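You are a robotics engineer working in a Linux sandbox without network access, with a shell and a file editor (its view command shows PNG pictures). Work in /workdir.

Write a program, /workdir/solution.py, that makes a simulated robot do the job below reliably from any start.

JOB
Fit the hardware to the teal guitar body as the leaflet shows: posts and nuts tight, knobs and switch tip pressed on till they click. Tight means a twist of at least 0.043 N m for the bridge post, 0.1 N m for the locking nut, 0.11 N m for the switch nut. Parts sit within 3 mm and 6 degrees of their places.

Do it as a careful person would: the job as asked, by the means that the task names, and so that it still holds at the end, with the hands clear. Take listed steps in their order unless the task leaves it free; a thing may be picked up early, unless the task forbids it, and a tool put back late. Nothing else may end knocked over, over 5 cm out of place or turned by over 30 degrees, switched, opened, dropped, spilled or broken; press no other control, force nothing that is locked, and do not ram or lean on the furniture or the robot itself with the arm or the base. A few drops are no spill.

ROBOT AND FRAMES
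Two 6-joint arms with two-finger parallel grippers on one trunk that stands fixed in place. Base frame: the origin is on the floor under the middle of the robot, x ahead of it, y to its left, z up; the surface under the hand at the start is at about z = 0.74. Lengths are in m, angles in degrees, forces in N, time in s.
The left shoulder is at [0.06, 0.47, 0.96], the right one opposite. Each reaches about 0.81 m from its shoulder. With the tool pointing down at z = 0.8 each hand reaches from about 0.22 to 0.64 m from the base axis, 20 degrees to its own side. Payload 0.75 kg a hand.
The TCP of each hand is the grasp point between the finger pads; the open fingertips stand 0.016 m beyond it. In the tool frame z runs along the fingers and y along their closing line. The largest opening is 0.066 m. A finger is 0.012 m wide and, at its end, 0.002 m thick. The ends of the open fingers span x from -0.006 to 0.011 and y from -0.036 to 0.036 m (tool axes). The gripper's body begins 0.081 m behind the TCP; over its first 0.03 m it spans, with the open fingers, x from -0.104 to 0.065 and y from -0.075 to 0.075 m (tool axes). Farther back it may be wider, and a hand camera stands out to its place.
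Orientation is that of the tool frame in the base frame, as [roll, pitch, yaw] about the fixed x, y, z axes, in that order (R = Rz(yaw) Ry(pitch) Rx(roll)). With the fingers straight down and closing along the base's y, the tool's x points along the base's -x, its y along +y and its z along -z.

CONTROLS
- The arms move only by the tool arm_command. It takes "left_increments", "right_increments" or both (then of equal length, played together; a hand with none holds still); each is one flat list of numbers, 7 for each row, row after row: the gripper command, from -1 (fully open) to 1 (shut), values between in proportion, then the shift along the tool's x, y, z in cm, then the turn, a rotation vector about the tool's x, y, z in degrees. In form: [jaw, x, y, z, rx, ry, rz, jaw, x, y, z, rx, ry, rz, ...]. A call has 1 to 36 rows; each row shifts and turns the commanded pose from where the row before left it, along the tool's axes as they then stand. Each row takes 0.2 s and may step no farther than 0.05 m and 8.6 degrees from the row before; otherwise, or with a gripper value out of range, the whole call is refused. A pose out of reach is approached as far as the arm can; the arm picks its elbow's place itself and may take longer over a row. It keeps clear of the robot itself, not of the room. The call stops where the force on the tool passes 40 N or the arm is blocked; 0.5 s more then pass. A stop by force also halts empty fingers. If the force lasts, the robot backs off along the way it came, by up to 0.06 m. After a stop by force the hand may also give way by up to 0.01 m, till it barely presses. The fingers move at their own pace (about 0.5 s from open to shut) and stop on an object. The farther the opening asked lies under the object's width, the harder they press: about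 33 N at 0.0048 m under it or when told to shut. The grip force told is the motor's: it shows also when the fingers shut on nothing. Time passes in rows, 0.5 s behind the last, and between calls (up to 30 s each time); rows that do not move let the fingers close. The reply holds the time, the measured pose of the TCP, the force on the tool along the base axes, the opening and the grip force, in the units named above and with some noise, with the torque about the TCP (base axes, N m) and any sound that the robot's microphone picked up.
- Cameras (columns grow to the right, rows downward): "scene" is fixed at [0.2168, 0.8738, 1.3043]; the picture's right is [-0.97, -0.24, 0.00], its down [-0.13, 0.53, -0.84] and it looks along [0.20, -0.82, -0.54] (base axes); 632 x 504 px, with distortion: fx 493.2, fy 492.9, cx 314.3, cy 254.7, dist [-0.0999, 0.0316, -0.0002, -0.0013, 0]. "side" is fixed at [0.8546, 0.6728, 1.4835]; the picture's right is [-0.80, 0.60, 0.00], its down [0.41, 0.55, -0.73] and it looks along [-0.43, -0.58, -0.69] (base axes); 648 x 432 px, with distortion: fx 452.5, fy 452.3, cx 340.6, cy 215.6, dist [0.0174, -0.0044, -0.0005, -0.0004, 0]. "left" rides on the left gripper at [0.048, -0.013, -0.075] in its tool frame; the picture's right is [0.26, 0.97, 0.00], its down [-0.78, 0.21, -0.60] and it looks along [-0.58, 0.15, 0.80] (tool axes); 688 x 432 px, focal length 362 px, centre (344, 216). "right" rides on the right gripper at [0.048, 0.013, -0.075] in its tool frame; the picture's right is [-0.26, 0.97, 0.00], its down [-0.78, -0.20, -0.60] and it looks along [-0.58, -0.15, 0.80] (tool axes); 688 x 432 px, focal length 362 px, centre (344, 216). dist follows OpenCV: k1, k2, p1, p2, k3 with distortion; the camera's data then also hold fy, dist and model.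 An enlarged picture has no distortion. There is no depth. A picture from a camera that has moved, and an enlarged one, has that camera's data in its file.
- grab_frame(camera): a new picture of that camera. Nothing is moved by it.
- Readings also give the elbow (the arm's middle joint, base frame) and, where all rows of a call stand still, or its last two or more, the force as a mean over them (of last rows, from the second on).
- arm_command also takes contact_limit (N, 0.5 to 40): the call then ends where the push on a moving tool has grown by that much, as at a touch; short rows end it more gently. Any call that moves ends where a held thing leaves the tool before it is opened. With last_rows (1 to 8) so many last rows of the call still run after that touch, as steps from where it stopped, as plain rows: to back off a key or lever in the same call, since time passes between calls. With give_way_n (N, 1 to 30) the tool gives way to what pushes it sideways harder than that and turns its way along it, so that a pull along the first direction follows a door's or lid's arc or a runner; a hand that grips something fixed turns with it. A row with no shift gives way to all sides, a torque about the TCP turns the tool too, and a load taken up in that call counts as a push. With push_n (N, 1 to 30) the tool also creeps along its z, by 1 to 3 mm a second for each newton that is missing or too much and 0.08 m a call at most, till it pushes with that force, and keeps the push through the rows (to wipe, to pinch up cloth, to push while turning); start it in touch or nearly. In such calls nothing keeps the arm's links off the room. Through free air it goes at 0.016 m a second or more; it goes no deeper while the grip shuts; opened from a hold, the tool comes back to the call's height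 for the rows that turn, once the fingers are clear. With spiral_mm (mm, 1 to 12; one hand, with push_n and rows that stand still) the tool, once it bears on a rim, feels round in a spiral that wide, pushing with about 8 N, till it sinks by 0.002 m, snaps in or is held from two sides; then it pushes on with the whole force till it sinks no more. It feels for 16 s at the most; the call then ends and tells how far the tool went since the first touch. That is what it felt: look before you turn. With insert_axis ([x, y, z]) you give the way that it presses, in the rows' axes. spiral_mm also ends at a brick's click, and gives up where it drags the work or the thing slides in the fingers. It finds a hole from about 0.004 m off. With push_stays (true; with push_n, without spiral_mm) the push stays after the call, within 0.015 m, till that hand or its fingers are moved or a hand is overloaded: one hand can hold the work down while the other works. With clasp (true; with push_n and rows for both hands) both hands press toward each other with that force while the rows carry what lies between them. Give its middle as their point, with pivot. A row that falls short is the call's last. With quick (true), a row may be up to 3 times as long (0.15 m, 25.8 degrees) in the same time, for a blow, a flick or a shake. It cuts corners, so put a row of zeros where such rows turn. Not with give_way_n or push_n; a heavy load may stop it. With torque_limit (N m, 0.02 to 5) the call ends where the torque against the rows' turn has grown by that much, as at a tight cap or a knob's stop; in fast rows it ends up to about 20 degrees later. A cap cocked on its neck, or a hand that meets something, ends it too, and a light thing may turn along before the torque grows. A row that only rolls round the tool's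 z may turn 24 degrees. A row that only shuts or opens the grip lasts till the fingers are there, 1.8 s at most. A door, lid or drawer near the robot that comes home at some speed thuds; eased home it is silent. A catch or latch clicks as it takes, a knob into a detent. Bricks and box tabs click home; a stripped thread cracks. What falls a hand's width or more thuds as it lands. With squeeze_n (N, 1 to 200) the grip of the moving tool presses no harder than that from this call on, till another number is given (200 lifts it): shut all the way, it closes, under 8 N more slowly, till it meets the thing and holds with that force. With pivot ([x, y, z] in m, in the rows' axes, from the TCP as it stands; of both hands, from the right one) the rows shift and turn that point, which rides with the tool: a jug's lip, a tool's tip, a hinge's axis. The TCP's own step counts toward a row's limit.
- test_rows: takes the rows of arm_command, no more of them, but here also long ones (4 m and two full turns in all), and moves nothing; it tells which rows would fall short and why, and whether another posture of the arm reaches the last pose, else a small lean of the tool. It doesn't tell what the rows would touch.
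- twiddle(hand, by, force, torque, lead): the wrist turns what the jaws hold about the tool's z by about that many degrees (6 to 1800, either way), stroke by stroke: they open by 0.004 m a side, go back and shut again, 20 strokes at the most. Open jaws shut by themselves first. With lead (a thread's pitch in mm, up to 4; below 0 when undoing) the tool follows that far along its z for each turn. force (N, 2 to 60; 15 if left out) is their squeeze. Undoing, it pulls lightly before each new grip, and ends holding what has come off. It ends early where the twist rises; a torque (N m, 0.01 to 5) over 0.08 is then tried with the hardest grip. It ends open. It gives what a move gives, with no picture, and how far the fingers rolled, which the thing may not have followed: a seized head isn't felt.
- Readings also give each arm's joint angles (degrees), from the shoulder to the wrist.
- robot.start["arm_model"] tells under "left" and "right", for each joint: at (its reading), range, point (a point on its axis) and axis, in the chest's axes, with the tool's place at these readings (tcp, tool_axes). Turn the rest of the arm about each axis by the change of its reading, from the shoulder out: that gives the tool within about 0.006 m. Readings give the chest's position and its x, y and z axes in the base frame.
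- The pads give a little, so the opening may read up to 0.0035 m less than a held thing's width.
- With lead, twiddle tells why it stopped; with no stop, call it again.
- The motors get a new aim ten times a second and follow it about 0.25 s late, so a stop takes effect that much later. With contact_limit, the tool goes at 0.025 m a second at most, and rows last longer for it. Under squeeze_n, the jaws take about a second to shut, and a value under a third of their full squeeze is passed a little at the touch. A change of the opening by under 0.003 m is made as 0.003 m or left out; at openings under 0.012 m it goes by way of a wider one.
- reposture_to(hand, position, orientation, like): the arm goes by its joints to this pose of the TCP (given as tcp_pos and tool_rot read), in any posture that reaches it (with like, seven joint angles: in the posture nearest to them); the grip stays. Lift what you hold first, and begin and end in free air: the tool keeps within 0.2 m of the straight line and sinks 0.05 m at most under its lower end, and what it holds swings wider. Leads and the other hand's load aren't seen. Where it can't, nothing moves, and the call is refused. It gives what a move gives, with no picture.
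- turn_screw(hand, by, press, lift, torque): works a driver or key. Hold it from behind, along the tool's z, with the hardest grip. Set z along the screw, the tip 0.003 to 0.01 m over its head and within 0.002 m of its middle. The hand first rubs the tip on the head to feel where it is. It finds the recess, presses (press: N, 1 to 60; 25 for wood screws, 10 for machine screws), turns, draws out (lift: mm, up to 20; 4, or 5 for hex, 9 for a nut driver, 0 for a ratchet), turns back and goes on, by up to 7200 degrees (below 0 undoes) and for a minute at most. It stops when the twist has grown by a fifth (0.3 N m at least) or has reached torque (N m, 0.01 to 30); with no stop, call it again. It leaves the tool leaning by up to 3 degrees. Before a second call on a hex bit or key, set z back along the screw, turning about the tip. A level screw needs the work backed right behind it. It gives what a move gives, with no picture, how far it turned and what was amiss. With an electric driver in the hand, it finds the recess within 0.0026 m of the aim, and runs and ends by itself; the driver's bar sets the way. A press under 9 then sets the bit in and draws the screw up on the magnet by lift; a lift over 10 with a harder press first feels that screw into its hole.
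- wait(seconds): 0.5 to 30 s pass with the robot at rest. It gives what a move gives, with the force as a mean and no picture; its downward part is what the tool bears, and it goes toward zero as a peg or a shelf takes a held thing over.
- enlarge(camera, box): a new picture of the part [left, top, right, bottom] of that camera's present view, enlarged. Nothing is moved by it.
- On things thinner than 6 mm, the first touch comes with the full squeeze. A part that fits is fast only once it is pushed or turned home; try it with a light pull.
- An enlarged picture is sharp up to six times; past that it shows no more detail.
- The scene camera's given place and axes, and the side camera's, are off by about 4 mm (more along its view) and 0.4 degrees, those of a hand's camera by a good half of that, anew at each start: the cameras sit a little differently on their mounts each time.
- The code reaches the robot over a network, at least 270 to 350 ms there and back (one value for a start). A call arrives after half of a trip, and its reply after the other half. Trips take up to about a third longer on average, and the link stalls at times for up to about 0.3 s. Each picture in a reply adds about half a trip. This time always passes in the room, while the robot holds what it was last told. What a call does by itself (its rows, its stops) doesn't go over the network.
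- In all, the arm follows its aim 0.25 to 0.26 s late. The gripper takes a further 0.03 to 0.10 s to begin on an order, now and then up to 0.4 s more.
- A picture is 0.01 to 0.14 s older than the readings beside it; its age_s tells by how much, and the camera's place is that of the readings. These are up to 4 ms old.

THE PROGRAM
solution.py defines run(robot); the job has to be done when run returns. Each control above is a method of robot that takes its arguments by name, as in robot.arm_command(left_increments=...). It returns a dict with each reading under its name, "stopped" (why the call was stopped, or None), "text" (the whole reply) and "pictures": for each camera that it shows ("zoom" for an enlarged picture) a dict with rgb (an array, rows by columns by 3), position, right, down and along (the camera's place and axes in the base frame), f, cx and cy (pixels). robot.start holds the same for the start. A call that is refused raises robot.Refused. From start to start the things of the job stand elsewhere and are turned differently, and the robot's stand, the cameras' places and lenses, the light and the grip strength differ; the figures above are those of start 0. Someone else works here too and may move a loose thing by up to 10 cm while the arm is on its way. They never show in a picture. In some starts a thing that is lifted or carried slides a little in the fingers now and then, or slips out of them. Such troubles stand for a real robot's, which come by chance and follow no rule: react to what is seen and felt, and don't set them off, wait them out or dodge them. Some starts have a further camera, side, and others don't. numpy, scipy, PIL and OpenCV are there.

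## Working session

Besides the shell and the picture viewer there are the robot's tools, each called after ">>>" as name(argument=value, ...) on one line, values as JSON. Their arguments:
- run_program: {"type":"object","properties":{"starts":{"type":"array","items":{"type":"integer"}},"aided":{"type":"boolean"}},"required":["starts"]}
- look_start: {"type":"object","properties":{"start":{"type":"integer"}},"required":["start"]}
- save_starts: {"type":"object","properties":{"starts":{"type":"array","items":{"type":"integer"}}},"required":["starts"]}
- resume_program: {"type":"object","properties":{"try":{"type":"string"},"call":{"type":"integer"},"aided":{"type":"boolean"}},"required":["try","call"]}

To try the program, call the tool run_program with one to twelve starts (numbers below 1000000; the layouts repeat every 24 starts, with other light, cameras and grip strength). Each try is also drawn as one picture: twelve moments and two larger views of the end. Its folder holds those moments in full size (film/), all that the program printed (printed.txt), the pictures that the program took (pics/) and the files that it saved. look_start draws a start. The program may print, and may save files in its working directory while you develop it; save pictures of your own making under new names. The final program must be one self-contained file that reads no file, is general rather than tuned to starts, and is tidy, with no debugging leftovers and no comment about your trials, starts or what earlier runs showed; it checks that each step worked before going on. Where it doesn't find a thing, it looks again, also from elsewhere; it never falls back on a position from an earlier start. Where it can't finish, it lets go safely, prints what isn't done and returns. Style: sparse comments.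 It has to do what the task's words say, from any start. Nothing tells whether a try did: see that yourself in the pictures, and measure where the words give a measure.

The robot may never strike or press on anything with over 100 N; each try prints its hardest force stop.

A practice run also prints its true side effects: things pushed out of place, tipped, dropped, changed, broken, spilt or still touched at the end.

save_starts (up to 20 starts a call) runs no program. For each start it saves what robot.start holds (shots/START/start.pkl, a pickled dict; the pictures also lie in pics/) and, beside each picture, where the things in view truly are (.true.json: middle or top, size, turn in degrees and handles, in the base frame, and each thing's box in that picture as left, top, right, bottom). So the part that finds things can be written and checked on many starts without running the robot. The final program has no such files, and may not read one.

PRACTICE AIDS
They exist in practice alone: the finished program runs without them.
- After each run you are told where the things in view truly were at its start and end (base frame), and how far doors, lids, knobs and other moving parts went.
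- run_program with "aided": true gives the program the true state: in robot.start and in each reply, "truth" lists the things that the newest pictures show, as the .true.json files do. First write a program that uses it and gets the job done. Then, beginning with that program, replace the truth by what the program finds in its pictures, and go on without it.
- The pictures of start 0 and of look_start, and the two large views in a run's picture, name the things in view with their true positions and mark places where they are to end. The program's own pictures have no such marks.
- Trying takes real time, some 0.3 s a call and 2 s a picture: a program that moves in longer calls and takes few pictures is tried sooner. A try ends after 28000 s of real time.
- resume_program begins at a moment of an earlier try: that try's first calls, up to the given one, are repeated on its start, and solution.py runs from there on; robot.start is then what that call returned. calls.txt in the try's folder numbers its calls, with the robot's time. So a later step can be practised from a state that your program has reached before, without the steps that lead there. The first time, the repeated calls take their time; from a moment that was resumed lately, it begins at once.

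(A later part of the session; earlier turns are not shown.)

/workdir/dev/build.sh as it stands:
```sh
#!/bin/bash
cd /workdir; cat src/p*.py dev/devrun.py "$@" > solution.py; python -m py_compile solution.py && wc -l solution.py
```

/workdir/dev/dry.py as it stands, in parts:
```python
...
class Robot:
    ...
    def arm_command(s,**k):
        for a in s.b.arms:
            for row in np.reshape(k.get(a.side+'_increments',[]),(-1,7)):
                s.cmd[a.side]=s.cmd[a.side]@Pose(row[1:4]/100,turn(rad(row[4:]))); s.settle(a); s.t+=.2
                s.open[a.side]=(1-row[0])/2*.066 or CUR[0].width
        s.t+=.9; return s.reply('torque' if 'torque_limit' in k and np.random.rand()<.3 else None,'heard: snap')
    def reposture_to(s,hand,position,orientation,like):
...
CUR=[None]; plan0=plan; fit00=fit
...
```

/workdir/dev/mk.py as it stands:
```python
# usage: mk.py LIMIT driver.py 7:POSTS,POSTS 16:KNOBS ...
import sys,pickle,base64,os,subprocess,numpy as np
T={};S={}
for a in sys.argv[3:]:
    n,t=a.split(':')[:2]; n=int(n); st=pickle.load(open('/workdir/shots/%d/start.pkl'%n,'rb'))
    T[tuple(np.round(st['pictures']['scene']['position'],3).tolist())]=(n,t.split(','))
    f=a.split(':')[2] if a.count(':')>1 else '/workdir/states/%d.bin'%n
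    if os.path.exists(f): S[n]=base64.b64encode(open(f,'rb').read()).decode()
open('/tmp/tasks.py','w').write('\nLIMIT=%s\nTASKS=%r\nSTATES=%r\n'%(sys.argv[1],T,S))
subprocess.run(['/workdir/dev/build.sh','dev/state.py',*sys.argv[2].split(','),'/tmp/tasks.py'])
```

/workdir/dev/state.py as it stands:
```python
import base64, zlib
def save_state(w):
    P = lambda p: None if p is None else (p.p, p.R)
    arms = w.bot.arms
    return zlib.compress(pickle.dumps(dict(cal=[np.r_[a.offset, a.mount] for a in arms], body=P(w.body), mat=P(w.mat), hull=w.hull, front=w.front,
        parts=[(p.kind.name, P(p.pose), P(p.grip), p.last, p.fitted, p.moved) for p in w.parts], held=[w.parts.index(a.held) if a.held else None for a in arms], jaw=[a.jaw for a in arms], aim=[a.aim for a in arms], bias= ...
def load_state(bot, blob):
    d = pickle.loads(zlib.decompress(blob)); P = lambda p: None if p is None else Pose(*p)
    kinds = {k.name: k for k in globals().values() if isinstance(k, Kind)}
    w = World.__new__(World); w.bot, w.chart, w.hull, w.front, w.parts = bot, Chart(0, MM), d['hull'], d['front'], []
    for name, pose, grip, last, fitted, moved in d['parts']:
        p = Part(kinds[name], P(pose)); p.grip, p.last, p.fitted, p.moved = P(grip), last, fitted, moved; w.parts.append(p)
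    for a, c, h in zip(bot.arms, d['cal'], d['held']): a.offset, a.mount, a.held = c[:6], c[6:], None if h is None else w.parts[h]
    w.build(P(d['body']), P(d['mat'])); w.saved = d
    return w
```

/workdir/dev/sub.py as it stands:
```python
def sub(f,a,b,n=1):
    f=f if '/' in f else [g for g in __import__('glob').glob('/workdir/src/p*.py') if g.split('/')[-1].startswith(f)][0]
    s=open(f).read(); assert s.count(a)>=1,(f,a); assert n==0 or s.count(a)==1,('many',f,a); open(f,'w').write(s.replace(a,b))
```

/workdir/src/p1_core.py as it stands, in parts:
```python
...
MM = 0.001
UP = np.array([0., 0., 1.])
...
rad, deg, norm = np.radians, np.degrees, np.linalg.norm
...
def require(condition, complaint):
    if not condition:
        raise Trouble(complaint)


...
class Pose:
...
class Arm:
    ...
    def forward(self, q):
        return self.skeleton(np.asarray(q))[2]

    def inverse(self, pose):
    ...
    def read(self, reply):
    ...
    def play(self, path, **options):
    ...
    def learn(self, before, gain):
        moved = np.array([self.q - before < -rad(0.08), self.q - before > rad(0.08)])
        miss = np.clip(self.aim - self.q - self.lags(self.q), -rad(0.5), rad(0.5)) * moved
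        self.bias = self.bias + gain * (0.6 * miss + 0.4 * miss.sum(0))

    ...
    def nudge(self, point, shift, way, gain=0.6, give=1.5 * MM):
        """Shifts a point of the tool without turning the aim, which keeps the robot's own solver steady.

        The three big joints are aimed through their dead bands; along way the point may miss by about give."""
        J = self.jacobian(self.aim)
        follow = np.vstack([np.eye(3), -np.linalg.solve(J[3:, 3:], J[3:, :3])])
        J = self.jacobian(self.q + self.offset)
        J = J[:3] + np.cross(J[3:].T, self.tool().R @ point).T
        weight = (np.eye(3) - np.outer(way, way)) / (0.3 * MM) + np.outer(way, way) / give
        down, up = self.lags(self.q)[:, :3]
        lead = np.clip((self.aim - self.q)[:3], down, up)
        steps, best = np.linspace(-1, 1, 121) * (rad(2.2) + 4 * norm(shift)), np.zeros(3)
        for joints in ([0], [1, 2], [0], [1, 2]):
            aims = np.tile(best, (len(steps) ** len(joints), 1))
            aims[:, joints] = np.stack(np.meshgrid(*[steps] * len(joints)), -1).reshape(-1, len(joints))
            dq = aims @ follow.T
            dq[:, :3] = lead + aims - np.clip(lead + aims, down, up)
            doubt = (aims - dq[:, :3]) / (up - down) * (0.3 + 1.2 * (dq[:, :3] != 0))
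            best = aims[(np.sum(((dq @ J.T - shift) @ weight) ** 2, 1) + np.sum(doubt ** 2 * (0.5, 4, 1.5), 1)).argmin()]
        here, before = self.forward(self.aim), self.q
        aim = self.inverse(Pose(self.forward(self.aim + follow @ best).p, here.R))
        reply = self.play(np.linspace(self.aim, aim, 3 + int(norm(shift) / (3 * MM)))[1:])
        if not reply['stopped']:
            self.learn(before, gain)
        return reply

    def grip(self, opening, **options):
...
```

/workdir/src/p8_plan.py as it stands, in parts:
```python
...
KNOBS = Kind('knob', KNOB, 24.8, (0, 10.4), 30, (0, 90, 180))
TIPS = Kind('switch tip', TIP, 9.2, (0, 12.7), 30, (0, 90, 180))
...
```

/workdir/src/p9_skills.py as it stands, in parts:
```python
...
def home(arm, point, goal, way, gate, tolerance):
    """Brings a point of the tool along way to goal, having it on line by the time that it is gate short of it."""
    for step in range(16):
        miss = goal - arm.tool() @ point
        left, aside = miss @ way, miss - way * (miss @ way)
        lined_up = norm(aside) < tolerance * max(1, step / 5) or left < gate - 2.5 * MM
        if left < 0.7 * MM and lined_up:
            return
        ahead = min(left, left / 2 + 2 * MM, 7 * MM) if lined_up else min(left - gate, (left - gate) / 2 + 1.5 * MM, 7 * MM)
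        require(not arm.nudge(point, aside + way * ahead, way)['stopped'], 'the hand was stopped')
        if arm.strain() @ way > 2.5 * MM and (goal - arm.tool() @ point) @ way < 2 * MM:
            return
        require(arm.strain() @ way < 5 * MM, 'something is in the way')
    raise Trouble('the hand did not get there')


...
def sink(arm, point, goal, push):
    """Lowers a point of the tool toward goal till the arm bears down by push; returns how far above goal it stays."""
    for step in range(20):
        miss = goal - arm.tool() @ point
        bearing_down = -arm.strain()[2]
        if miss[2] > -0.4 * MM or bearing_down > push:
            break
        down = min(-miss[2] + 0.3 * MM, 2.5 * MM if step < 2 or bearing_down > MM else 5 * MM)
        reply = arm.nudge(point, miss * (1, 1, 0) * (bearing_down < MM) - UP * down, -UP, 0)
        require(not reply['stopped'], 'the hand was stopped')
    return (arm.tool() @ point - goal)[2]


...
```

```bash
cd /workdir; python - <<'E'
exec(open('dev/sub.py').read())
sub('p1',"""        here, before = self.forward(self.aim), self.q
        aim = self.inverse(Pose(self.forward(self.aim + follow @ best).p, here.R))
        reply = self.play(np.linspace(self.aim, aim, 3 + int(norm(shift) / (3 * MM)))[1:])
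        if not reply['stopped']:
            self.learn(before, gain)
        return reply
""","""        if best.any():
            before, aim = self.q, self.inverse(Pose(self.forward(self.aim + follow @ best).p, self.forward(self.aim).R))
            require(not self.play(np.linspace(self.aim, aim, 3 + int(norm(shift) / (3 * MM)))[1:])['stopped'], 'the hand was stopped')
            self.learn(before, gain)
""")
sub('p1',"np.linspace(-1, 1, 121) * (rad","np.arange(-60, 61) / 60 * (rad")
sub('p9',"""        lined_up = norm(aside) < tolerance * max(1, step / 5) or left < gate - 2.5 * MM
        if left < 0.7 * MM and lined_up:""","""        slack = max(1, step / 5)
        lined_up = norm(aside) < tolerance * slack or left < gate - 2.5 * MM
        if left < 0.7 * MM * slack and lined_up:""")
sub('p9',"""        require(not arm.nudge(point, aside + way * ahead, way)['stopped'], 'the hand was stopped')
""","""        arm.nudge(point, aside + way * ahead, way, give=1.5 * MM / slack ** 2)
""")
sub('p9',"""        reply = arm.nudge(point, miss * (1, 1, 0) * (bearing_down < MM) - UP * down, -UP, 0)
        require(not reply['stopped'], 'the hand was stopped')
""","""        arm.nudge(point, miss * (1, 1, 0) * (bearing_down < MM) - UP * down, -UP, 0)
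""")
sub('dev/dry.py',",'heard: snap')",",'heard: snap' if CUR[0] in (KNOBS,TIPS) and np.random.rand()<.3 else '')")
E
A=POSTS,POSTS,SPACERS,SPACERS,TAILPIECES,NUTS,NUTS,BRIDGES,PICKUPS,PICKUPS,RINGS,RINGS,GUARDS,WASHERS,SWITCH_NUTS,KNOBS,KNOBS,KNOBS,KNOBS,TIPS
python dev/mk.py 9000 dev/x3.py 7:$A; time OMP_NUM_THREADS=1 python dev/dry.py 7; grep -E "=====|TROUB|GAVE|plan" /tmp/dry7/out.txt | cut -c1-200 | head -70; tail -n 12 /tmp/dry7/out.txt
```

```text
2111 solution.py
[4 8s] ===== POSTS
[4 8s]   plan 0s (left, P[372.5 372.7 757.5] tilt 88.8 yaw 32.9, P[-8.5  0.  20.7] tilt 127.5 yaw 180.0, Place(P[439.3 404.  751.4] tilt 52.0 yaw 0.0), 3.651) bridge post
[23 37s]   plan 0s (left, P[439.3 404.  751.4] tilt 52.0 yaw 0.0, P[-0.2  0.  23.6] tilt 165.0 yaw 180.0, Place(P[523.1  73.  784.1] tilt 0.0 yaw -0.4), 1.585) bridge post
[139 249s] ===== POSTS
[139 249s]   plan 0s (left, P[563.1 385.9 757.9] tilt 88.5 yaw 134.7, P[12.3  0.   9.9] tilt 105.0 yaw 180.0, Place(P[518.1 402.1 751.4] tilt 52.0 yaw -135.0), 3.196) bridge post
[158 283s]   plan 0s (left, P[518.1 402.1 751.4] tilt 52.0 yaw -135.0, P[ 1.4  0.  24.7] tilt 172.5 yaw 180.0, Place(P[449.1  73.5 784.1] tilt 0.0 yaw -0.4), 1.026) bridge post
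[253 477s] ===== SPACERS
[253 477s]   plan 0s (left, P[651.6 320.2 740.5] tilt 0.2 yaw -34.2, P[-0.9  0.  19.9] tilt 165.0 yaw 180.0, Place(P[527.4 117.  789.1] tilt 0.0 yaw -0.4), 0.3769) spacer
[278 514s] ===== SPACERS
[278 514s]   plan 0s (left, P[360.3 335.2 750.1] tilt 0.3 yaw -31.4, P[ 3.3  0.  18.4] tilt 180.0 yaw 180.0, Place(P[445.4 117.5 789.1] tilt 0.0 yaw -0.4), 0.08669) spacer
[303 551s] ===== TAILPIECES
[303 551s]   plan 0s (right, P[ 482.6 -416.   739.6] tilt 0.0 yaw 101.6, P[ 3.3  0.  18.7] tilt 180.0 yaw 180.0, Place(P[324.    0.  740.1] tilt 0.0 yaw 90.0), 1.684) tailpiece
[323 587s]   plan 0s (left, P[324.    0.  740.1] tilt 0.0 yaw -90.0, P[ 3.3  0.  18.7] tilt 180.0 yaw 180.0, Place(P[486.4 117.3 797.1] tilt 0.0 yaw -0.4), 0.1869) tailpiece
[349 631s] ===== NUTS
[349 631s]   plan 0s (left, P[746.  247.5 740.5] tilt 0.8 yaw -24.1, P[-5.9  0.  18.8] tilt 135.0 yaw 180.0, Place(P[332.    0.  740.1] tilt 0.0 yaw 0.0), 3.684) locking nut
[369 671s]   plan 0s (left, P[332.    0.  740.1] tilt 0.0 yaw -90.0, P[ 3.3  0.  18.8] tilt 180.0 yaw 180.0, Place(P[527.4 117.  808.1] tilt 0.0 yaw -0.4), 0.5749) locking nut
[478 906s] ===== NUTS
[478 906s]   plan 0s (left, P[569.8 441.5 750.8] tilt 0.4 yaw -2.7, P[ 3.3  0.  17.6] tilt 180.0 yaw 180.0, Place(P[445.4 117.5 808.1] tilt 0.0 yaw -0.4), 0.4198) locking nut
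[621 1238s] ===== BRIDGES
[621 1238s]   plan 0s (right, P[ 387.8 -414.3  739.2] tilt 0.0 yaw -21.8, P[ 3.3  0.  20.1] tilt 180.0 yaw 180.0, Place(P[324.    0.  740.1] tilt 0.0 yaw 90.0), 1.886) bridge
[640 1273s]   plan 0s (left, P[324.    0.  740.1] tilt 0.0 yaw -90.0, P[ 1.4  0.  19.2] tilt 172.5 yaw 180.0, Place(P[486.1  73.3 796.1] tilt 0.0 yaw -0.4), 0.3448) bridge
[664 1314s] ===== PICKUPS
[664 1314s]   plan 0s (right, P[ 340.6 -336.6  739. ] tilt 0.0 yaw -3.4, P[12.1  0.  33.8] tilt 150.0 yaw 180.0, Place(P[485.8  27.3 778.1] tilt 0.0 yaw -0.4), 1.768) pickup
[690 1359s] ===== PICKUPS
[690 1359s]   plan 0s (right, P[ 352.8 -240.6  738.7] tilt 0.0 yaw 24.9, P[ 4.6  0.  28.9] tilt 172.5 yaw 180.0, Place(P[485.1 -70.7 778.1] tilt 0.0 yaw -0.4), 0.3056) pickup
[713 1401s] ===== RINGS
[713 1401s]   plan 0s (right, P[ 544.9 -365.7  739.3] tilt 0.0 yaw 91.8, P[33.5  0.  18.4] tilt 157.5 yaw 180.0, Place(P[485.8  27.3 789.1] tilt 0.0 yaw 179.6), 2.132) pickup ring
[736 1439s] ===== RINGS
[736 1439s]   plan 0s (right, P[ 521.  -260.8  738.5] tilt 0.0 yaw 11.4, P[ 1.1  0.  21.2] tilt 172.5 yaw 180.0, Place(P[485.1 -70.7 789.1] tilt 0.0 yaw 179.6), 0.4972) pickup ring
[758 1476s] ===== GUARDS
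[758 1476s]   plan 0s (right, P[ 638.6 -366.4  753.8] tilt 0.0 yaw -72.7, P[-3.3  0.  14.7] tilt 180.0 yaw -0.0, Place(P[411.3 -34.2 797.1] tilt 0.0 yaw -90.4), 1.171) finger guard
[780 1511s] ===== WASHERS
[780 1511s]   plan 0s (left, P[482.8 311.3 759.8] tilt 180.0 yaw 164.6, P[ -3.3   0.  -14.7] tilt 0.0 yaw 0.0, Place(P[332.    0.  740.1] tilt 0.0 yaw 0.0), 6.101) switch washer
[798 1543s]   plan 0s (right, P[332.    0.  740.1] tilt 0.0 yaw 22.5, P[ 3.9  0.  17.1] tilt 172.5 yaw 180.0, Place(P[ 560.6 -136.3  789.1] tilt 0.0 yaw -0.4), 4.068) switch washer
[819 1579s] ===== SWITCH_NUTS
[819 1579s]   plan 0s (left, P[540.8 310.9 764. ] tilt 180.0 yaw 164.6, P[ -3.3   0.  -12.6] tilt 0.0 yaw 0.0, Place(P[332.    0.  740.1] tilt 0.0 yaw 0.0), 2.712) switch nut
[837 1610s]   plan 0s (right, P[332.    0.  740.1] tilt 0.0 yaw 60.0, P[ 1.2  0.  18.9] tilt 172.5 yaw 180.0, Place(P[ 560.6 -136.3  790.9] tilt 0.0 yaw -0.4), 1.389) switch nut
[963 1862s] ===== KNOBS
[963 1862s]   plan 0s (left, P[456.3 355.4 750.7] tilt 0.1 yaw -17.8, P[ 3.3  0.  18.4] tilt 180.0 yaw 180.0, Place(P[413.  199.8 792.1] tilt 0.0 yaw -0.4), 0.03457) knob
[990 1903s] ===== KNOBS
[990 1903s]   plan 0s (left, P[687.9 393.5 740.6] tilt 0.4 yaw -11.0, P[-2.5  0.  19.8] tilt 157.5 yaw 180.0, Place(P[376.7 162.  792.1] tilt 0.0 yaw -0.4), 0.7763) knob
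[1014 1940s] ===== KNOBS
[1014 1940s]   plan 0s (left, P[309.  322.3 740.2] tilt 0.5 yaw -54.0, P[ 5.2  0.  19. ] tilt 172.5 yaw 180.0, Place(P[368.3 111.1 792.1] tilt 0.0 yaw -0.4), 0.1265) knob
[1038 1976s] ===== KNOBS
[1038 1976s]   plan 0s (left, P[631.5 364.  748.7] tilt 37.8 yaw -0.7, P[-5.9  0.  19.6] tilt 135.0 yaw 180.0, Place(P[512. 392. 750.] tilt 0.0 yaw 0.0), 1.906) knob
[1057 2008s]   plan 0s (left, P[512. 392. 750.] tilt 0.0 yaw -15.0, P[ 3.3  0.  18.4] tilt 180.0 yaw 180.0, Place(P[388.   62.9 792.1] tilt 0.0 yaw -0.4), 0.03261) knob
[1081 2046s] ===== TIPS
[1081 2046s]   plan 0s (left, P[453.5 453.2 754.9] tilt 86.8 yaw -32.5, P[-8.7  0.  19.7] tilt 135.0 yaw 180.0, Place(P[328.    0.  740.1] tilt 0.0 yaw 0.0), 2.797) switch tip
[1100 2080s]   plan 0s (right, P[328.    0.  740.1] tilt 0.0 yaw 60.0, P[-0.2  0.  20. ] tilt 165.0 yaw 180.0, Place(P[ 560.6 -136.3  802.1] tilt 0.0 yaw -0.4), 0.3114) switch tip
[1119 2115s]           nudge [ 0.04  0.01 -2.5 ] got [ 0.06  0.04 -2.26] strain [-0. -0. -0.] F [0 0 0]
[1120 2116s]           nudge [-0.02 -0.04 -3.37] got [-0.02 -0.01 -3.43] strain [-0. -0. -0.] F [0 0 0]
[1120 2116s]       sink 4s -0.0003522 
[1120 2116s]     put 14s [0. 0. 0.] 
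[1135 2136s]    >> arm_command heard: snap
[1136 2137s]     press 21s True 
[1137 2138s]     let_go 1s  
[1139 2141s]     spot 0s (P[ 560.6 -136.3  802.1] tilt 0.0 yaw 30.0, 0.8) s181 was P[ 560.6 -136.3  802.1] tilt 0.0 yaw 30.0
[1139 2141s]   set_down 39s  
[1139 2141s] fit_part 95s  
[1140 2143s] travel 2s  left q[  5. -10.  95.   0.  85.  -0.] open 23.2 sq 0
[1141 2147s] travel 3s  right q[  5. -10.  95.   0.  85.  -0.] open 23.2 sq 0
real	0m55.748s
user	0m54.732s
sys	0m1.276s
```

```bash
cd /workdir; python dev/mk.py 1000 dev/x3.py 7:POSTS,POSTS,BRIDGES 16:SPACERS,SPACERS,TAILPIECES,NUTS,NUTS 4:PICKUPS,PICKUPS,RINGS,RINGS,GUARDS 18:WASHERS,SWITCH_NUTS 9:KNOBS,KNOBS,KNOBS,KNOBS,TIPS; ls -la solution.py
```

```text
2111 solution.py
-rw-r--r-- 1 agent agent 125875 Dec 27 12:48 solution.py
```

>>> run_program(starts=[7,16,4,18,9], aided=true)

```text
start 7: the program ran to its end; ended at 983 s after 459 calls; force stops 0; side effects: none; picture: runs/023_start7/film.png
truly, at the start (base frame, m): covered pickup middle [0.359, -0.239, 0.753], turned -64.0 degrees; pickup ring middle [0.527, -0.258, 0.744], turned -78.0 degrees; brass spacer middle [0.362, 0.337, 0.754], turned -36.0 degrees; covered pickup middle [0.347, -0.334, 0.753], turned 87.0 degrees; pickup ring middle [0.552, -0.362, 0.744], turned -178.0 degrees; brass spacer middle [0.654, 0.324, 0.744], turned 127.0 degrees; bridge middle [0.395, -0.412, 0.746], turned 68.0 degrees; tailpiece middle [0.49, -0.413, 0.747], turned -168.0 degrees; switch washer middle [0.485, 0.314, 0.759], turned -90.0 degrees; finger guard middle [0.644, -0.365, 0.755], turned -73.0 degrees; bridge post middle [0.572, 0.382, 0.758], turned 141.0 degrees; locking nut middle [0.571, 0.445, 0.756], turned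 -114.0 degrees; bridge post middle [0.383, 0.381, 0.758], turned -132.0 degrees; locking nut middle [0.748, 0.252, 0.746], turned -85.0 degrees; control knob middle [0.689, 0.398, 0.747], turned 17.0 degrees; control knob middle [0.311, 0.324, 0.747], turned -94.0 degrees
truly, at the end (base frame, m): covered pickup middle [0.359, -0.239, 0.753], turned -64.0 degrees; pickup ring middle [0.527, -0.258, 0.744], turned -78.0 degrees; brass spacer middle [0.362, 0.337, 0.754], turned -36.0 degrees; covered pickup middle [0.347, -0.334, 0.753], turned 87.0 degrees; pickup ring middle [0.552, -0.362, 0.744], turned -178.0 degrees; brass spacer middle [0.654, 0.324, 0.744], turned 127.0 degrees; bridge middle [0.489, 0.076, 0.803], turned -90.0 degrees; tailpiece middle [0.49, -0.413, 0.747], turned -168.0 degrees; switch washer middle [0.485, 0.314, 0.759], turned -90.0 degrees; finger guard middle [0.644, -0.365, 0.755], turned -73.0 degrees; bridge post middle [0.452, 0.076, 0.796], turned -59.0 degrees; locking nut middle [0.571, 0.445, 0.756], turned -114.0 degrees; bridge post middle [0.526, 0.076, 0.796], turned -119.0 degrees; locking nut middle [0.748, 0.252, 0.746], turned -85.0 degrees; control knob middle [0.689, 0.398, 0.747], turned 17.0 degrees; control knob middle [0.311, 0.324, 0.747], turned -94.0 degrees
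the bridge post is not where it was; trying again
the bridge post is not where it was; trying again

start 16: the program ran to its end; ended at 847 s after 387 calls; force stops 0; side effects: none; picture: runs/023_start16/film.png
truly, at the start (base frame, m): covered pickup middle [0.525, -0.399, 0.753], turned 22.0 degrees; pickup ring middle [0.493, -0.282, 0.744], turned 117.0 degrees; brass spacer middle [0.344, 0.393, 0.754], turned 101.0 degrees; covered pickup middle [0.403, -0.242, 0.753], turned -170.0 degrees; pickup ring middle [0.334, -0.276, 0.744], turned -174.0 degrees; brass spacer middle [0.382, 0.325, 0.754], turned 14.0 degrees; bridge middle [0.695, -0.33, 0.746], turned -160.0 degrees; tailpiece middle [0.351, -0.44, 0.747], turned -162.0 degrees; switch washer middle [0.485, 0.314, 0.759], turned -90.0 degrees; finger guard middle [0.61, -0.303, 0.755], turned -85.0 degrees; bridge post middle [0.614, 0.439, 0.758], turned -48.0 degrees; locking nut middle [0.325, 0.43, 0.746], turned -177.0 degrees; bridge post middle [0.674, 0.351, 0.748], turned -13.0 degrees; locking nut middle [0.325, 0.303, 0.746], turned -106.0 degrees; control knob middle [0.432, 0.394, 0.757], turned -13.0 degrees; control knob middle [0.588, 0.309, 0.757], turned -30.0 degrees
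truly, at the end (base frame, m): covered pickup middle [0.525, -0.399, 0.753], turned 22.0 degrees; pickup ring middle [0.493, -0.282, 0.744], turned 117.0 degrees; brass spacer middle [0.449, 0.12, 0.794], turned 173.0 degrees; covered pickup middle [0.403, -0.242, 0.753], turned -170.0 degrees; pickup ring middle [0.334, -0.276, 0.744], turned -174.0 degrees; brass spacer middle [0.531, 0.12, 0.794], turned -73.0 degrees; bridge middle [0.695, -0.33, 0.746], turned -160.0 degrees; tailpiece middle [0.49, 0.12, 0.805], turned -90.0 degrees; switch washer middle [0.485, 0.314, 0.759], turned -90.0 degrees; finger guard middle [0.61, -0.303, 0.755], turned -85.0 degrees; bridge post middle [0.614, 0.439, 0.758], turned -54.0 degrees; locking nut middle [0.531, 0.12, 0.815], turned -35.0 degrees; bridge post middle [0.674, 0.351, 0.748], turned -13.0 degrees; locking nut middle [0.449, 0.12, 0.815], turned 50.0 degrees; control knob middle [0.432, 0.394, 0.757], turned -13.0 degrees; control knob middle [0.588, 0.309, 0.757], turned -30.0 degrees

start 4: the program ran to its end; ended at 1003 s after 607 calls; force stops 0; side effects: none; picture: runs/023_start4/film.png
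truly, at the start (base frame, m): covered pickup middle [0.298, -0.294, 0.753], turned -83.0 degrees; pickup ring middle [0.328, -0.524, 0.744], turned -75.0 degrees; brass spacer middle [0.253, 0.182, 0.744], turned 52.0 degrees; covered pickup middle [0.417, -0.303, 0.753], turned -85.0 degrees; pickup ring middle [0.322, -0.392, 0.744], turned 153.0 degrees; brass spacer middle [0.264, 0.365, 0.744], turned -129.0 degrees; bridge middle [0.517, -0.491, 0.746], turned 122.0 degrees; tailpiece middle [0.421, -0.532, 0.747], turned -164.0 degrees; switch washer middle [0.435, 0.264, 0.759], turned -90.0 degrees; finger guard middle [0.55, -0.348, 0.755], turned -99.0 degrees; bridge post middle [0.356, 0.214, 0.748], turned 178.0 degrees; locking nut middle [0.499, 0.22, 0.746], turned 21.0 degrees; bridge post middle [0.566, 0.214, 0.748], turned 179.0 degrees; locking nut middle [0.512, 0.379, 0.756], turned 26.0 degrees; control knob middle [0.689, 0.341, 0.747], turned -45.0 degrees; control knob middle [0.339, 0.299, 0.757], turned 77.0 degrees
truly, at the end (base frame, m): covered pickup middle [0.439, -0.118, 0.791], turned -90.0 degrees; pickup ring middle [0.441, -0.02, 0.794], turned 91.0 degrees; brass spacer middle [0.253, 0.182, 0.744], turned 52.0 degrees; covered pickup middle [0.441, -0.02, 0.791], turned -89.0 degrees; pickup ring middle [0.439, -0.119, 0.794], turned 90.0 degrees; brass spacer middle [0.264, 0.365, 0.744], turned -129.0 degrees; bridge middle [0.517, -0.491, 0.746], turned 122.0 degrees; tailpiece middle [0.421, -0.532, 0.747], turned -164.0 degrees; switch washer middle [0.435, 0.264, 0.759], turned -90.0 degrees; finger guard middle [0.55, -0.348, 0.755], turned -99.0 degrees; bridge post middle [0.356, 0.214, 0.748], turned 178.0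 degrees; locking nut middle [0.499, 0.22, 0.746], turned 21.0 degrees; bridge post middle [0.566, 0.214, 0.748], turned 179.0 degrees; locking nut middle [0.512, 0.379, 0.756], turned 26.0 degrees; control knob middle [0.689, 0.341, 0.747], turned -45.0 degrees; control knob middle [0.339, 0.299, 0.757], turned 77.0 degrees
the pickup ring does not go onto its place; trying again
the pickup ring does not go onto its place; trying again
the pickup ring is nowhere to be seen; trying again

start 18: the program ran to its end; ended at 1001 s after 649 calls; force stops 1, the hardest at 40 N; side effects: gh switch nut is still touched; picture: runs/023_start18/film.png
truly, at the start (base frame, m): covered pickup middle [0.429, -0.407, 0.753], turned -52.0 degrees; pickup ring middle [0.62, -0.554, 0.744], turned 64.0 degrees; brass spacer middle [0.348, 0.25, 0.754], turned 2.0 degrees; covered pickup middle [0.433, -0.512, 0.753], turned -34.0 degrees; pickup ring middle [0.545, -0.371, 0.744], turned -163.0 degrees; brass spacer middle [0.507, 0.354, 0.754], turned -22.0 degrees; bridge middle [0.336, -0.485, 0.746], turned -96.0 degrees; tailpiece middle [0.33, -0.564, 0.747], turned -176.0 degrees; switch washer middle [0.485, 0.214, 0.759], turned -90.0 degrees; finger guard middle [0.71, -0.403, 0.755], turned -84.0 degrees; bridge post middle [0.527, 0.276, 0.758], turned 3.0 degrees; locking nut middle [0.577, 0.249, 0.756], turned 66.0 degrees; bridge post middle [0.464, 0.391, 0.747], turned -140.0 degrees; locking nut middle [0.66, 0.187, 0.746], turned -62.0 degrees; control knob middle [0.341, 0.215, 0.757], turned -157.0 degrees; control knob middle [0.428, 0.288, 0.757], turned -57.0 degrees
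truly, at the end (base frame, m): covered pickup middle [0.429, -0.407, 0.753], turned -52.0 degrees; pickup ring middle [0.62, -0.554, 0.744], turned 64.0 degrees; brass spacer middle [0.348, 0.25, 0.754], turned 2.0 degrees; covered pickup middle [0.433, -0.512, 0.753], turned -34.0 degrees; pickup ring middle [0.545, -0.371, 0.744], turned -163.0 degrees; brass spacer middle [0.507, 0.354, 0.754], turned -22.0 degrees; bridge middle [0.336, -0.485, 0.746], turned -96.0 degrees; tailpiece middle [0.33, -0.564, 0.747], turned -176.0 degrees; switch washer middle [0.561, -0.236, 0.791], turned -6.0 degrees; finger guard middle [0.71, -0.403, 0.755], turned -84.0 degrees; bridge post middle [0.527, 0.276, 0.758], turned -77.0 degrees; locking nut middle [0.577, 0.249, 0.756], turned 66.0 degrees; bridge post middle [0.464, 0.391, 0.747], turned -140.0 degrees; locking nut middle [0.66, 0.187, 0.746], turned -62.0 degrees; control knob middle [0.341, 0.215, 0.757], turned -157.0 degrees; control knob middle [0.428, 0.288, 0.757], turned -57.0 degrees
the switch nut does not go onto its place; trying again
the arm was stopped; trying again
the switch nut does not go onto its place; trying again
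the switch nut does not go onto its place; trying again
the switch nut does not go onto its place; trying again
the switch nut does not go onto its place; trying again

start 9: the program ran to its end; ended at 1001 s after 645 calls; force stops 0; side effects: gh tip is still touched; picture: runs/023_start9/film.png
truly, at the start (base frame, m): covered pickup middle [0.612, -0.172, 0.753], turned 96.0 degrees; pickup ring middle [0.439, -0.198, 0.744], turned -127.0 degrees; brass spacer middle [0.503, 0.518, 0.744], turned -112.0 degrees; covered pickup middle [0.452, -0.339, 0.753], turned 86.0 degrees; pickup ring middle [0.417, -0.421, 0.744], turned 63.0 degrees; brass spacer middle [0.669, 0.252, 0.744], turned -105.0 degrees; bridge middle [0.497, -0.279, 0.746], turned 97.0 degrees; tailpiece middle [0.735, -0.247, 0.747], turned 127.0 degrees; switch washer middle [0.485, 0.364, 0.759], turned -90.0 degrees; finger guard middle [0.618, -0.302, 0.755], turned -72.0 degrees; bridge post middle [0.491, 0.435, 0.758], turned -71.0 degrees; locking nut middle [0.307, 0.27, 0.746], turned -88.0 degrees; bridge post middle [0.688, 0.408, 0.748], turned -92.0 degrees; locking nut middle [0.575, 0.356, 0.756], turned 119.0 degrees; control knob middle [0.302, 0.46, 0.747], turned -150.0 degrees; control knob middle [0.359, 0.449, 0.757], turned 12.0 degrees
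truly, at the end (base frame, m): covered pickup middle [0.612, -0.172, 0.753], turned 96.0 degrees; pickup ring middle [0.439, -0.198, 0.744], turned -127.0 degrees; brass spacer middle [0.503, 0.518, 0.744], turned -112.0 degrees; covered pickup middle [0.452, -0.339, 0.753], turned 86.0 degrees; brass spacer middle [0.669, 0.252, 0.744], turned -105.0 degrees; bridge middle [0.497, -0.279, 0.746], turned 97.0 degrees; tailpiece middle [0.735, -0.247, 0.747], turned 127.0 degrees; switch washer middle [0.485, 0.364, 0.759], turned -90.0 degrees; finger guard middle [0.618, -0.302, 0.755], turned -72.0 degrees; bridge post middle [0.487, 0.43, 0.758], turned -126.0 degrees; locking nut middle [0.307, 0.27, 0.746], turned -88.0 degrees; bridge post middle [0.688, 0.408, 0.748], turned -92.0 degrees; locking nut middle [0.575, 0.356, 0.756], turned 119.0 degrees; control knob middle [0.392, 0.115, 0.799], turned 171.0 degrees; control knob middle [0.38, 0.214, 0.799], turned -34.0 degrees; control knob middle [0.372, 0.163, 0.799], turned 77.0 degrees
the switch tip does not go onto its place; trying again
the switch tip does not go onto its place; trying again
```

```bash
cd /workdir; grep -v nudge runs/023_start16/out.txt | cut -c1-230 | sed -n 1,175p
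```

```text
[4 7s] ===== SPACERS
[4 7s]   plan 0s (left, P[382.6 324.5 758.1] tilt 179.9 yaw -122.8, P[ -1.4   0.  -10.7] tilt 7.5 yaw 0.0, Place(P[530.7 118.5 788.8] tilt 0.0 yaw -0.5), 0.2398) spacer
[5 11s]     travel 4s  left q[ 27.  19. 120. -10.  41.  94.] open 28.1 sq 0
[6 11s]     spot 0s (P[382.6 324.5 758. ] tilt 179.9 yaw -122.8, 0.584) s0 was P[382.6 324.5 758.1] tilt 179.9 yaw -122.8
[7 14s]     set_yaw 2s  miss [-1.32  1.5   0.19] turn [0.16 0.3  0.26]
[10 18s]     home 4s  miss [-0.77  0.43 -0.38]
[13 22s]     check_load 0s 0.7455 s1 grip [-0.    0.38 -5.5 ] axis [0.12 0.   0.99] q[ 27.  19. 120.  -9.  41.  94.] open 12.6 sq 24
[13 22s]   pick 14s  
[14 27s]         travel 5s  left q[37. 52. 47.  1. 73.  7.] open 12.6 sq 24
[15 27s]       aim_by 5s [-0.   -0.08  0.  ] s2
[16 27s]       check_load 0s 0.7716 s3 grip [ 0.16  0.39 -5.48] axis [0.12 0.   0.99] q[37. 52. 47.  1. 73.  7.] open 12.6 sq 24
[17 29s]       set_yaw 3s  miss [-0.63  0.09 -0.69] turn [ 0.19  0.12 -0.17]
[19 32s]       home 3s  miss [-0.28  0.08 -0.68]
[26 42s]       sink 10s -0.0001455 
[26 42s]     put 20s [-0.   -0.08  0.  ] 
[27 43s]     let_go 2s  
[29 46s]     spot 0s (P[530.5 118.9 796.8] tilt 180.0 yaw 149.5, 0.5875) s4 was P[530.7 118.4 796.8] tilt 180.0 yaw 149.5
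[29 46s]   set_down 24s  
[29 46s] fit_part 39s  
[29 46s] ===== SPACERS
[29 46s]   plan 0s (left, P[345.  393.  750.5] tilt 2.2 yaw -71.0, P[ 5.2  0.  17.8] tilt 172.5 yaw 180.0, Place(P[448.7 119.2 788.8] tilt 0.0 yaw -0.5), 0.1189) spacer
[30 51s]     travel 6s  left q[ 20.  15. 128.  -9.  44. -42.] open 27.8 sq 0
[31 51s]     spot 0s (P[345.1 393.  750.5] tilt 2.2 yaw -70.8, 0.7136) s5 was P[345.  393.  750.5] tilt 2.2 yaw -71.0
[32 54s]     set_yaw 2s  miss [-0.51  0.09 -0.55] turn [0.09 0.02 0.27]
[35 58s]     home 5s  miss [ 0.22 -0.34  0.09]
[38 62s]     check_load 0s 0.7731 s6 grip [-1.5   0.36  2.11] axis [ 0.17  0.   -0.99] q[ 20.  15. 127.  -9.  44. -42.] open 12.9 sq 24
[38 62s]   pick 16s  
[39 66s]         travel 5s  left q[38. 50. 52.  8. 86. 37.] open 12.9 sq 24
[40 66s]       aim_by 5s [0.06 0.05 0.  ] s7
[41 66s]       check_load 0s 0.818 s8 grip [-1.52  0.38  2.21] axis [ 0.17  0.   -0.99] q[38. 50. 52.  8. 86. 37.] open 12.9 sq 24
[42 69s]       set_yaw 3s  miss [-1.62 -0.03 -1.96] turn [0.26 0.34 0.14]
[46 74s]       home 6s  miss [0.54 0.09 1.59]
[55 86s]       sink 12s 0.0003756 
[55 86s]     put 25s [0.06 0.05 0.  ] 
[56 88s]     let_go 2s  
[58 91s]     spot 0s (P[448.4 119.5 788.8] tilt 0.0 yaw 0.0, 0.5786) s9 was P[448.8 119.3 788.8] tilt 0.0 yaw 0.0
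[58 91s]   set_down 29s  
[58 91s] fit_part 45s  
[58 91s] ===== TAILPIECES
[58 91s]   plan 0s (right, P[ 344.8 -440.2  739.5] tilt 0.0 yaw 107.4, P[ 3.3  0.  18.7] tilt 180.0 yaw 180.0, Place(P[324.    0.  739.8] tilt 0.0 yaw 90.0), 1.908) tailpiece
[59 96s]       travel 5s  left q[  5. -10.  95.  -0.  85.   0.] open 27.8 sq 0
[60 100s]     travel 8s  right q[  9.  12. 134.  -4.  33. -98.] open 31.8 sq 0
[61 100s]     spot 0s (P[ 345.  -440.   739.9] tilt 0.0 yaw 107.7, 0.5011) s10 was P[ 344.8 -440.2  739.5] tilt 0.0 yaw 107.4
[62 102s]     set_yaw 2s  miss [-2.27 -0.29 -1.11] turn [ 0.02  0.26 -0.09]
[66 108s]     home 6s  miss [-0.77 -0.19 -0.46]
[69 112s]     check_load 0s 0.6469 s11 grip [ 1.14 -0.28  0.09] axis [-0.01 -0.   -1.  ] q[  9.  12. 135.  -5.  31. -98.] open 17.4 sq 24
[69 112s]   pick 21s  
[70 119s]         travel 8s  right q[ 63.  49.  70.  -4.  58. -27.] open 17.4 sq 24
[70 119s]       aim_by 8s [0. 0. 0.] s11
[71 119s]       check_load 0s 0.5689 s12 grip [ 1.14 -0.24  0.13] axis [-0.01 -0.   -1.  ] q[ 63.  49.  70.  -4.  58. -27.] open 17.4 sq 24
[72 121s]       set_yaw 2s  miss [-1.27  0.4   1.62] turn [ 0.14 -0.22 -0.09]
[74 124s]       home 3s  miss [-0.03 -0.05 -0.33]
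[75 125s]       sink 1s 0.002506 
[75 125s]     put 14s [0. 0. 0.] 
[76 126s]     let_go 1s  
[78 130s]     spot 0s (P[324.3   1.1 740.1] tilt 0.0 yaw 90.3, 0.5179) s13 was P[324.    0.  739.8] tilt 0.0 yaw 90.0
[78 130s]   set_down 18s  
[78 130s]   plan 0s (left, P[324.3   1.1 740.1] tilt 0.0 yaw -89.7, P[ 3.3  0.  18.7] tilt 180.0 yaw 180.0, Place(P[489.7 118.9 796.8] tilt 0.0 yaw -0.5), 0.1868) tailpiece
[79 135s]       travel 6s  right q[  5. -10.  95.   0.  85.  -0.] open 32.2 sq 0
[80 140s]     travel 10s  left q[ 60.  49.  64.   2.  67. -29.] open 31.4 sq 0
[81 140s]     spot 0s (P[324.6   0.9 740.3] tilt 0.0 yaw -89.8, 0.5005) s14 was P[324.3   1.1 740.1] tilt 0.0 yaw -89.7
[82 142s]     set_yaw 2s  miss [-1.7   1.34 -0.05] turn [ 0.23  0.17 -0.27]
[86 148s]     home 6s  miss [ 0.17 -0.27  1.76]
[89 151s]     check_load 0s 0.5058 s15 grip [-0.72  0.35  0.96] axis [ 0. -0. -1.] q[ 60.  50.  64.   2.  68. -29.] open 17.4 sq 24
[89 151s]   pick 22s  
[90 157s]         travel 5s  left q[41. 48. 56.  2. 76. 42.] open 17.4 sq 24
[92 157s]       aim_by 5s [-0.18 -0.05  0.  ] s17
[93 157s]       check_load 0s 0.551 s18 grip [-0.62  0.29  0.82] axis [-0.  0. -1.] q[41. 48. 56.  2. 76. 42.] open 17.4 sq 24
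[94 160s]       set_yaw 4s  miss [-0.21 -2.05  2.75] turn [-0.34 -0.39 -0.05]
[98 165s]       home 5s  miss [-0.24 -0.31  0.17]
[105 174s]       sink 9s 0.001521 
[105 174s]     put 23s [-0.18 -0.05  0.  ] 
[106 176s]     let_go 2s  
[108 179s]     spot 0s (P[489.4 118.9 797.2] tilt 0.0 yaw -0.6, 0.5218) s19 was P[489.5 118.8 796.8] tilt 0.0 yaw -0.5
[108 179s]   set_down 28s  
[108 179s] fit_part 88s  
[108 179s] ===== NUTS
[108 179s]   plan 0s (left, P[326.7 429.4 739.9] tilt 0.6 yaw 19.6, P[ 3.3  0.  18.8] tilt 180.0 yaw 180.0, Place(P[530.7 118.5 807.8] tilt 0.0 yaw -0.5), 0.8353) locking nut
[109 184s]     travel 5s  left q[  8.  10. 137.   1.  33.  29.] open 27.4 sq 0
[110 184s]     spot 0s (P[326.8 429.4 739.9] tilt 0.6 yaw 19.7, 0.6808) s20 was P[326.7 429.4 739.9] tilt 0.6 yaw 19.6
[111 186s]     set_yaw 2s  miss [-2.88  0.78 -2.21] turn [0.   0.49 0.04]
[114 191s]     home 5s  miss [ 0.83 -0.27  0.13]
[117 195s]     check_load 0s 0.6659 s21 grip [-0.22  0.4   2.54] axis [ 0.01  0.   -1.  ] q[  8.  10. 137.   1.  33.  29.] open 15.2 sq 24
[117 195s]   pick 15s  
[118 199s]         travel 5s  left q[ 35.  55.  42.   2.  83. 141.] open 15.2 sq 25
[119 199s]       aim_by 5s [-0.03  0.08  0.  ] s22
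[120 199s]       check_load 0s 0.7708 s23 grip [-0.51  0.39  2.74] axis [ 0.  0. -1.] q[ 35.  55.  42.   2.  83. 141.] open 15.2 sq 25
[121 202s]       set_yaw 3s  miss [ 0.56  0.05 -0.54] turn [0.13 0.03 0.04]
[128 211s]       home 9s  miss [ 0.53 -0.62  2.97]
[130 214s]       sink 3s 0.000909 
[130 214s]     put 19s [-0.03  0.08  0.  ] 
[134 227s]     start_thread 13s True 
[135 228s]     let_go 1s  
[136 230s]       best_stroke 0s (left, P[ 0.   3.3 21.3] tilt 180.0 yaw -90.0, 285) 
[137 238s]       travel 8s  left q[ 35.  58.  35.   2.  87. 126.] open 30.0 sq 0
[138 238s]       height_of 0s (0.007059, 0.2615) s24
[144 247s]       home 9s  miss [ 1.02 -0.37  1.29]
[145 249s]       gripped [-0.54 -0.25 -0.22] open 14.8 sq 14
[147 264s]       stroke 0 h 4.10 done 285 total 285 lag [-0.29 -1.9  -1.46  0.02  0.66 -0.17] tq -0.081 [ 4.1 -4.7 -3.1] at [-1.52  0.84  6.  ]
[151 275s]       height_of 0s (0.006863, 0.3485) s25
[152 277s]       home 2s  miss [ 0.32 -0.43 -0.44]
[153 278s]       gripped [-1.37 -0.06  1.47] open 14.8 sq 14
[155 294s]       stroke 1 h 4.10 done 285 total 570 lag [-0.32 -2.37 -0.03 -0.   -0.75 -0.56] tq -0.039 [-2.5  1.1  0.3] at [-2.62  0.99  9.6 ]
[159 305s]       height_of 0s (0.003238, 0.2153) s26
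[163 312s]       home 6s  miss [0.25 0.05 0.97]
[164 313s]       gripped [-1.38  0.1  -1.99] open 14.8 sq 14
[166 329s]       stroke 2 h 4.10 done 285 total 855 lag [-0.33 -1.45 -1.19 -0.11  0.91 -0.04] tq -0.061 [ 7.1 -6.3  0.1] at [-1.21  0.85  4.28]
[170 340s]       height_of 0s (0.00539, 0.3342) s27
[170 340s]       home 0s  miss [ 1.43 -2.81  2.36]
[171 343s]       gripped [-0.29 -0.11  0.57] open 14.8 sq 15
[173 359s]       stroke 3 h 4.10 done 285 total 1139 lag [-0.27 -1.82 -0.37 -0.06 -0.09 -0.49] tq -0.079 [-0.4 -1.   0.4] at [-5.82  1.75  3.35]
[177 370s]       height_of 0s (0.005123, 0.2606) s28
[177 370s]       home 0s  miss [ 0.78 -2.54  3.84]
[178 373s]       gripped [-0.61  0.65  1.04] open 14.8 sq 14
[180 389s]       stroke 4 h 4.10 done 284 total 1424 lag [-0.36 -1.55 -0.52  0.1  -0.13 -0.75] tq -0.090 [-2.3  0.7 -0.1] at [-5.    1.61  3.73]
[184 400s]       height_of 0s (0.003905, 0.3181) s29
[184 400s]       home 0s  miss [ 0.74 -3.9   2.55]
[185 402s]       gripped [-0.75 -0.09  0.54] open 14.8 sq 14
[186 409s]    >> arm_command stopped in row 19 (left hand): the held thing left the tool; the commanded pose is now the measured one
[187 410s]       stroke 5 h 4.10 done 134 total 1558 lag [-0.07 -0.92 -1.29  0.01  1.26  0.09] tq -0.009 [ 4.9 -4.   1.3] at [ 8.89 -7.89  8.69]
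[190 417s]       height_of 0s (0.00322, 0.3384) s30
[190 417s]       home 0s  miss [ 1.4  -2.88  2.78]
[191 420s]       gripped [-0.33  1.24  0.27] open 15.2 sq 14
[192 422s]    >> arm_command stopped in row 4 (left hand): the torque grew by the amount asked; the commanded pose is now the measured one
[193 423s]       stroke 6 h 4.10 done 12 total 1571 lag [-0.05 -1.17 -0.1   0.02 -0.15 -0.07] tq -0.060 [ 3.2 -2.3  3.3] at [-0.72  4.73  5.9 ]
[196 426s]       height_of 0s (0.003075, 0.3065) s31
[196 426s]       home 0s  miss [ 2.21 -2.31  0.9 ]
[198 430s]    >> arm_command stopped in row 1 (left hand): the held thing left the tool; the commanded pose is now the measured one
[199 431s]       test 15 15 lag [-0.04 -1.17 -0.23 -0.01 -0.51  0.13] tq 0.010 -0.010 [-7.   5.1 -0.4] open 0.0 sq 20
[200 433s]       test 15 30 lag [-0.41 -0.24 -0.25 -0.36 -0.3  -0.52] tq -0.089 0.090 [-7.5  4.   5.5] open 0.0 sq 18
[201 434s]       test 15 45 lag [-0.44  0.06 -0.82 -0.41  0.29 -0.28] tq -0.050 0.050 [-6.2  1.7  5.1] open 0.0 sq 18
[202 436s]       test 15 60 lag [-0.51 -0.34 -0.05 -0.32 -0.26 -0.51] tq -0.080 0.080 [-5.5  2.7  4.5] open 0.0 sq 19
[203 437s]       test 15 75 lag [ 0.12 -0.06 -0.57 -0.36  0.17 -0.09] tq -0.030 0.030 [-1.3 -0.7  7.3] open 0.0 sq 19
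[204 439s]       test 15 90 lag [ 0.04  0.04 -0.73 -0.36  0.33 -0.39] tq -0.061 0.060 [-5.4  3.2  6.1] open 0.0 sq 19
[205 440s]       test 15 105 lag [-0.08  0.09 -0.84 -0.09  0.19 -0.21] tq -0.039 0.040 [0.3 0.6 6.8] open 0.0 sq 19
[205 440s]       stroke 7 h 4.10 done 105 total 1676 lag [-0.08  0.09 -0.84 -0.09  0.19 -0.21] tq -0.039 [0.3 0.6 6.8] at [ 1.78 -2.2  11.62]
[208 447s]       height_of 0s (0.004021, 0.2909) s32
[208 447s]       home 0s  miss [ 2.52 -3.76  1.75]
[210 450s]       test 22 15 lag [-0.09 -0.35 -0.67 -0.    0.02 -0.61] tq -0.120 0.120 [0.5 0.7 4.7] open 14.4 sq 24
[211 452s]       test 22 30 lag [ 0.02 -0.19 -0.99 -0.06  0.29 -1.08] tq -0.220 0.220 [-6.1  4.4  2.4] open 14.4 sq 24
[212 453s]       test 22 45 lag [ 0.47 -0.16 -1.09  0.05  0.56 -0.24] tq -0.171 0.170 [-5.9  3.9  1.2] open 14.1 sq 24
[213 455s]    >> arm_command stopped in row 3 (left hand): the held thing left the tool; the commanded pose is now the measured one
[214 456s]       test 22 60 lag [-0.01 -1.25 -0.82  0.16  0.5   0.15] tq 0.012 -0.010 [ 7.4 -4.1  1. ] open 0.0 sq 19
[215 458s]       test 22 75 lag [ 1.09 -1.02 -0.16  0.28 -0.5  -0.13] tq -0.049 0.050 [0.3 1.8 2.5] open 0.0 sq 19
[216 459s]       test 22 90 lag [ 1.   -0.59 -0.66  0.3   0.2  -0.42] tq -0.040 0.040 [0.8 2.2 4.1] open 0.0 sq 19
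[217 461s]       test 22 105 lag [ 0.95 -0.35 -1.12  0.39  0.28 -0.49] tq -0.070 0.070 [-3.5  4.9  0.7] open 0.0 sq 19
[217 461s]       stroke 8 h 4.10 done 104 total 1780 lag [ 0.95 -0.35 -1.12  0.39  0.28 -0.49] tq -0.070 [-3.5  4.9  0.7] at [8.68 8.29 4.79]
[220 466s]       height_of 0s (0.001152, 0.3688) s33
[220 466s]       home 0s  miss [-2.31 -5.75  2.32]
[222 469s]       test 33 15 lag [-0.32 -0.36 -0.75 -0.02 -0.61 -0.47] tq -0.139 0.140 [-11.    8.3   5.5] open 14.1 sq 24
[223 471s]    >> arm_command stopped in row 3 (left hand): the held thing left the tool; the commanded pose is now the measured one
[224 472s]       test 33 30 lag [-0.02 -1.11 -0.79  0.11  0.47  0.15] tq 0.001 0.000 [ 6.7 -5.3  0.6] open 0.0 sq 19
[225 474s]       test 33 45 lag [ 0.99 -0.5  -1.43  0.11  0.28 -0.47] tq -0.060 0.060 [-7.9  7.4  0.8] open 0.0 sq 19
[226 475s]       test 33 60 lag [ 1.14 -0.61 -1.16  0.11  0.18 -0.38] tq -0.068 0.070 [-5.2  5.8  0.6] open 0.0 sq 19
[227 476s]       test 33 75 lag [ 1.19 -1.18  0.04  0.21 -0.43 -0.28] tq -0.041 0.040 [-6.9  6.   0.3] open 0.0 sq 19
[228 478s]       test 33 90 lag [ 1.3  -0.97 -0.02  0.22 -0.43 -0.28] tq -0.079 0.080 [-1.8  3.5  2.2] open 0.0 sq 19
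[229 479s]       test 33 105 lag [ 1.28 -2.59  1.02  0.39 -0.69 -0.37] tq -0.050 0.050 [ 2.4  1.  -0.2] open 0.0 sq 19
[229 479s]       stroke 9 h 4.10 done 104 total 1884 lag [ 1.28 -2.59  1.02  0.39 -0.69 -0.37] tq -0.050 [ 2.4  1.  -0.2] at [11.19  6.1   3.76]
[232 485s]       height_of 0s (0.0001395, 0.3066) s34
[232 485s]       home 0s  miss [-0.85 -7.06  2.88]
[234 489s]    >> arm_command stopped in row 3 (left hand): the held thing left the tool; the commanded pose is now the measured one
[235 490s]       test 33 15 lag [-0.06 -1.28 -0.61  0.02  0.23  0.13] tq 0.001 0.000 [ 5.5 -4.  -0.6] open 0.0 sq 19
[236 492s]       test 33 30 lag [ 0.8  -0.25 -1.85  0.04  0.57 -0.16] tq -0.009 0.010 [-2.4  4.   0.6] open 0.0 sq 20
[237 493s]       test 33 45 lag [ 0.77 -0.37 -1.65  0.28  0.38 -0.35] tq -0.070 0.070 [-8.1  6.6  0.8] open 0.0 sq 18
[238 494s]       test 33 60 lag [ 0.91 -0.92 -0.56  0.25 -0.29 -0.33] tq -0.047 0.050 [-3.5  3.   1.3] open 0.0 sq 19
[239 496s]       test 33 75 lag [ 0.93 -0.83 -0.2   0.12 -0.54 -0.3 ] tq -0.058 0.060 [-3.4  2.9  1.2] open 0.0 sq 19
[240 497s]       test 33 90 lag [ 0.97 -0.62 -0.51  0.4  -0.14 -0.38] tq -0.051 0.050 [-5.2  6.1  1.2] open 0.0 sq 20
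[241 499s]       test 33 105 lag [ 1.13 -0.7  -0.49  0.21 -0.19 -0.28] tq 0.001 0.000 [0.8 2.3 2.3] open 0.0 sq 18
[241 499s]       stroke 10 h 4.10 done 104 total 1988 lag [ 1.13 -0.7  -0.49  0.21 -0.19 -0.28] tq 0.001 [0.8 2.3 2.3] at [12.48  4.7   3.43]
[243 503s]     screw 275s  
[243 503s]   set_down 308s  
[243 503s] fit_part 324s  
[243 503s] ===== NUTS
[243 503s]   plan 0s (left, P[325.7 303.5 740.1] tilt 2.0 yaw -9.4, P[ 3.3  0.  18.8] tilt 180.0 yaw 180.0, Place(P[448.7 119.2 807.8] tilt 0.0 yaw -0.5), 0.5303) locking nut
[244 508s]     travel 6s  left q[ 32.  16. 128.  -2.  36.  27.] open 30.0 sq 0
```

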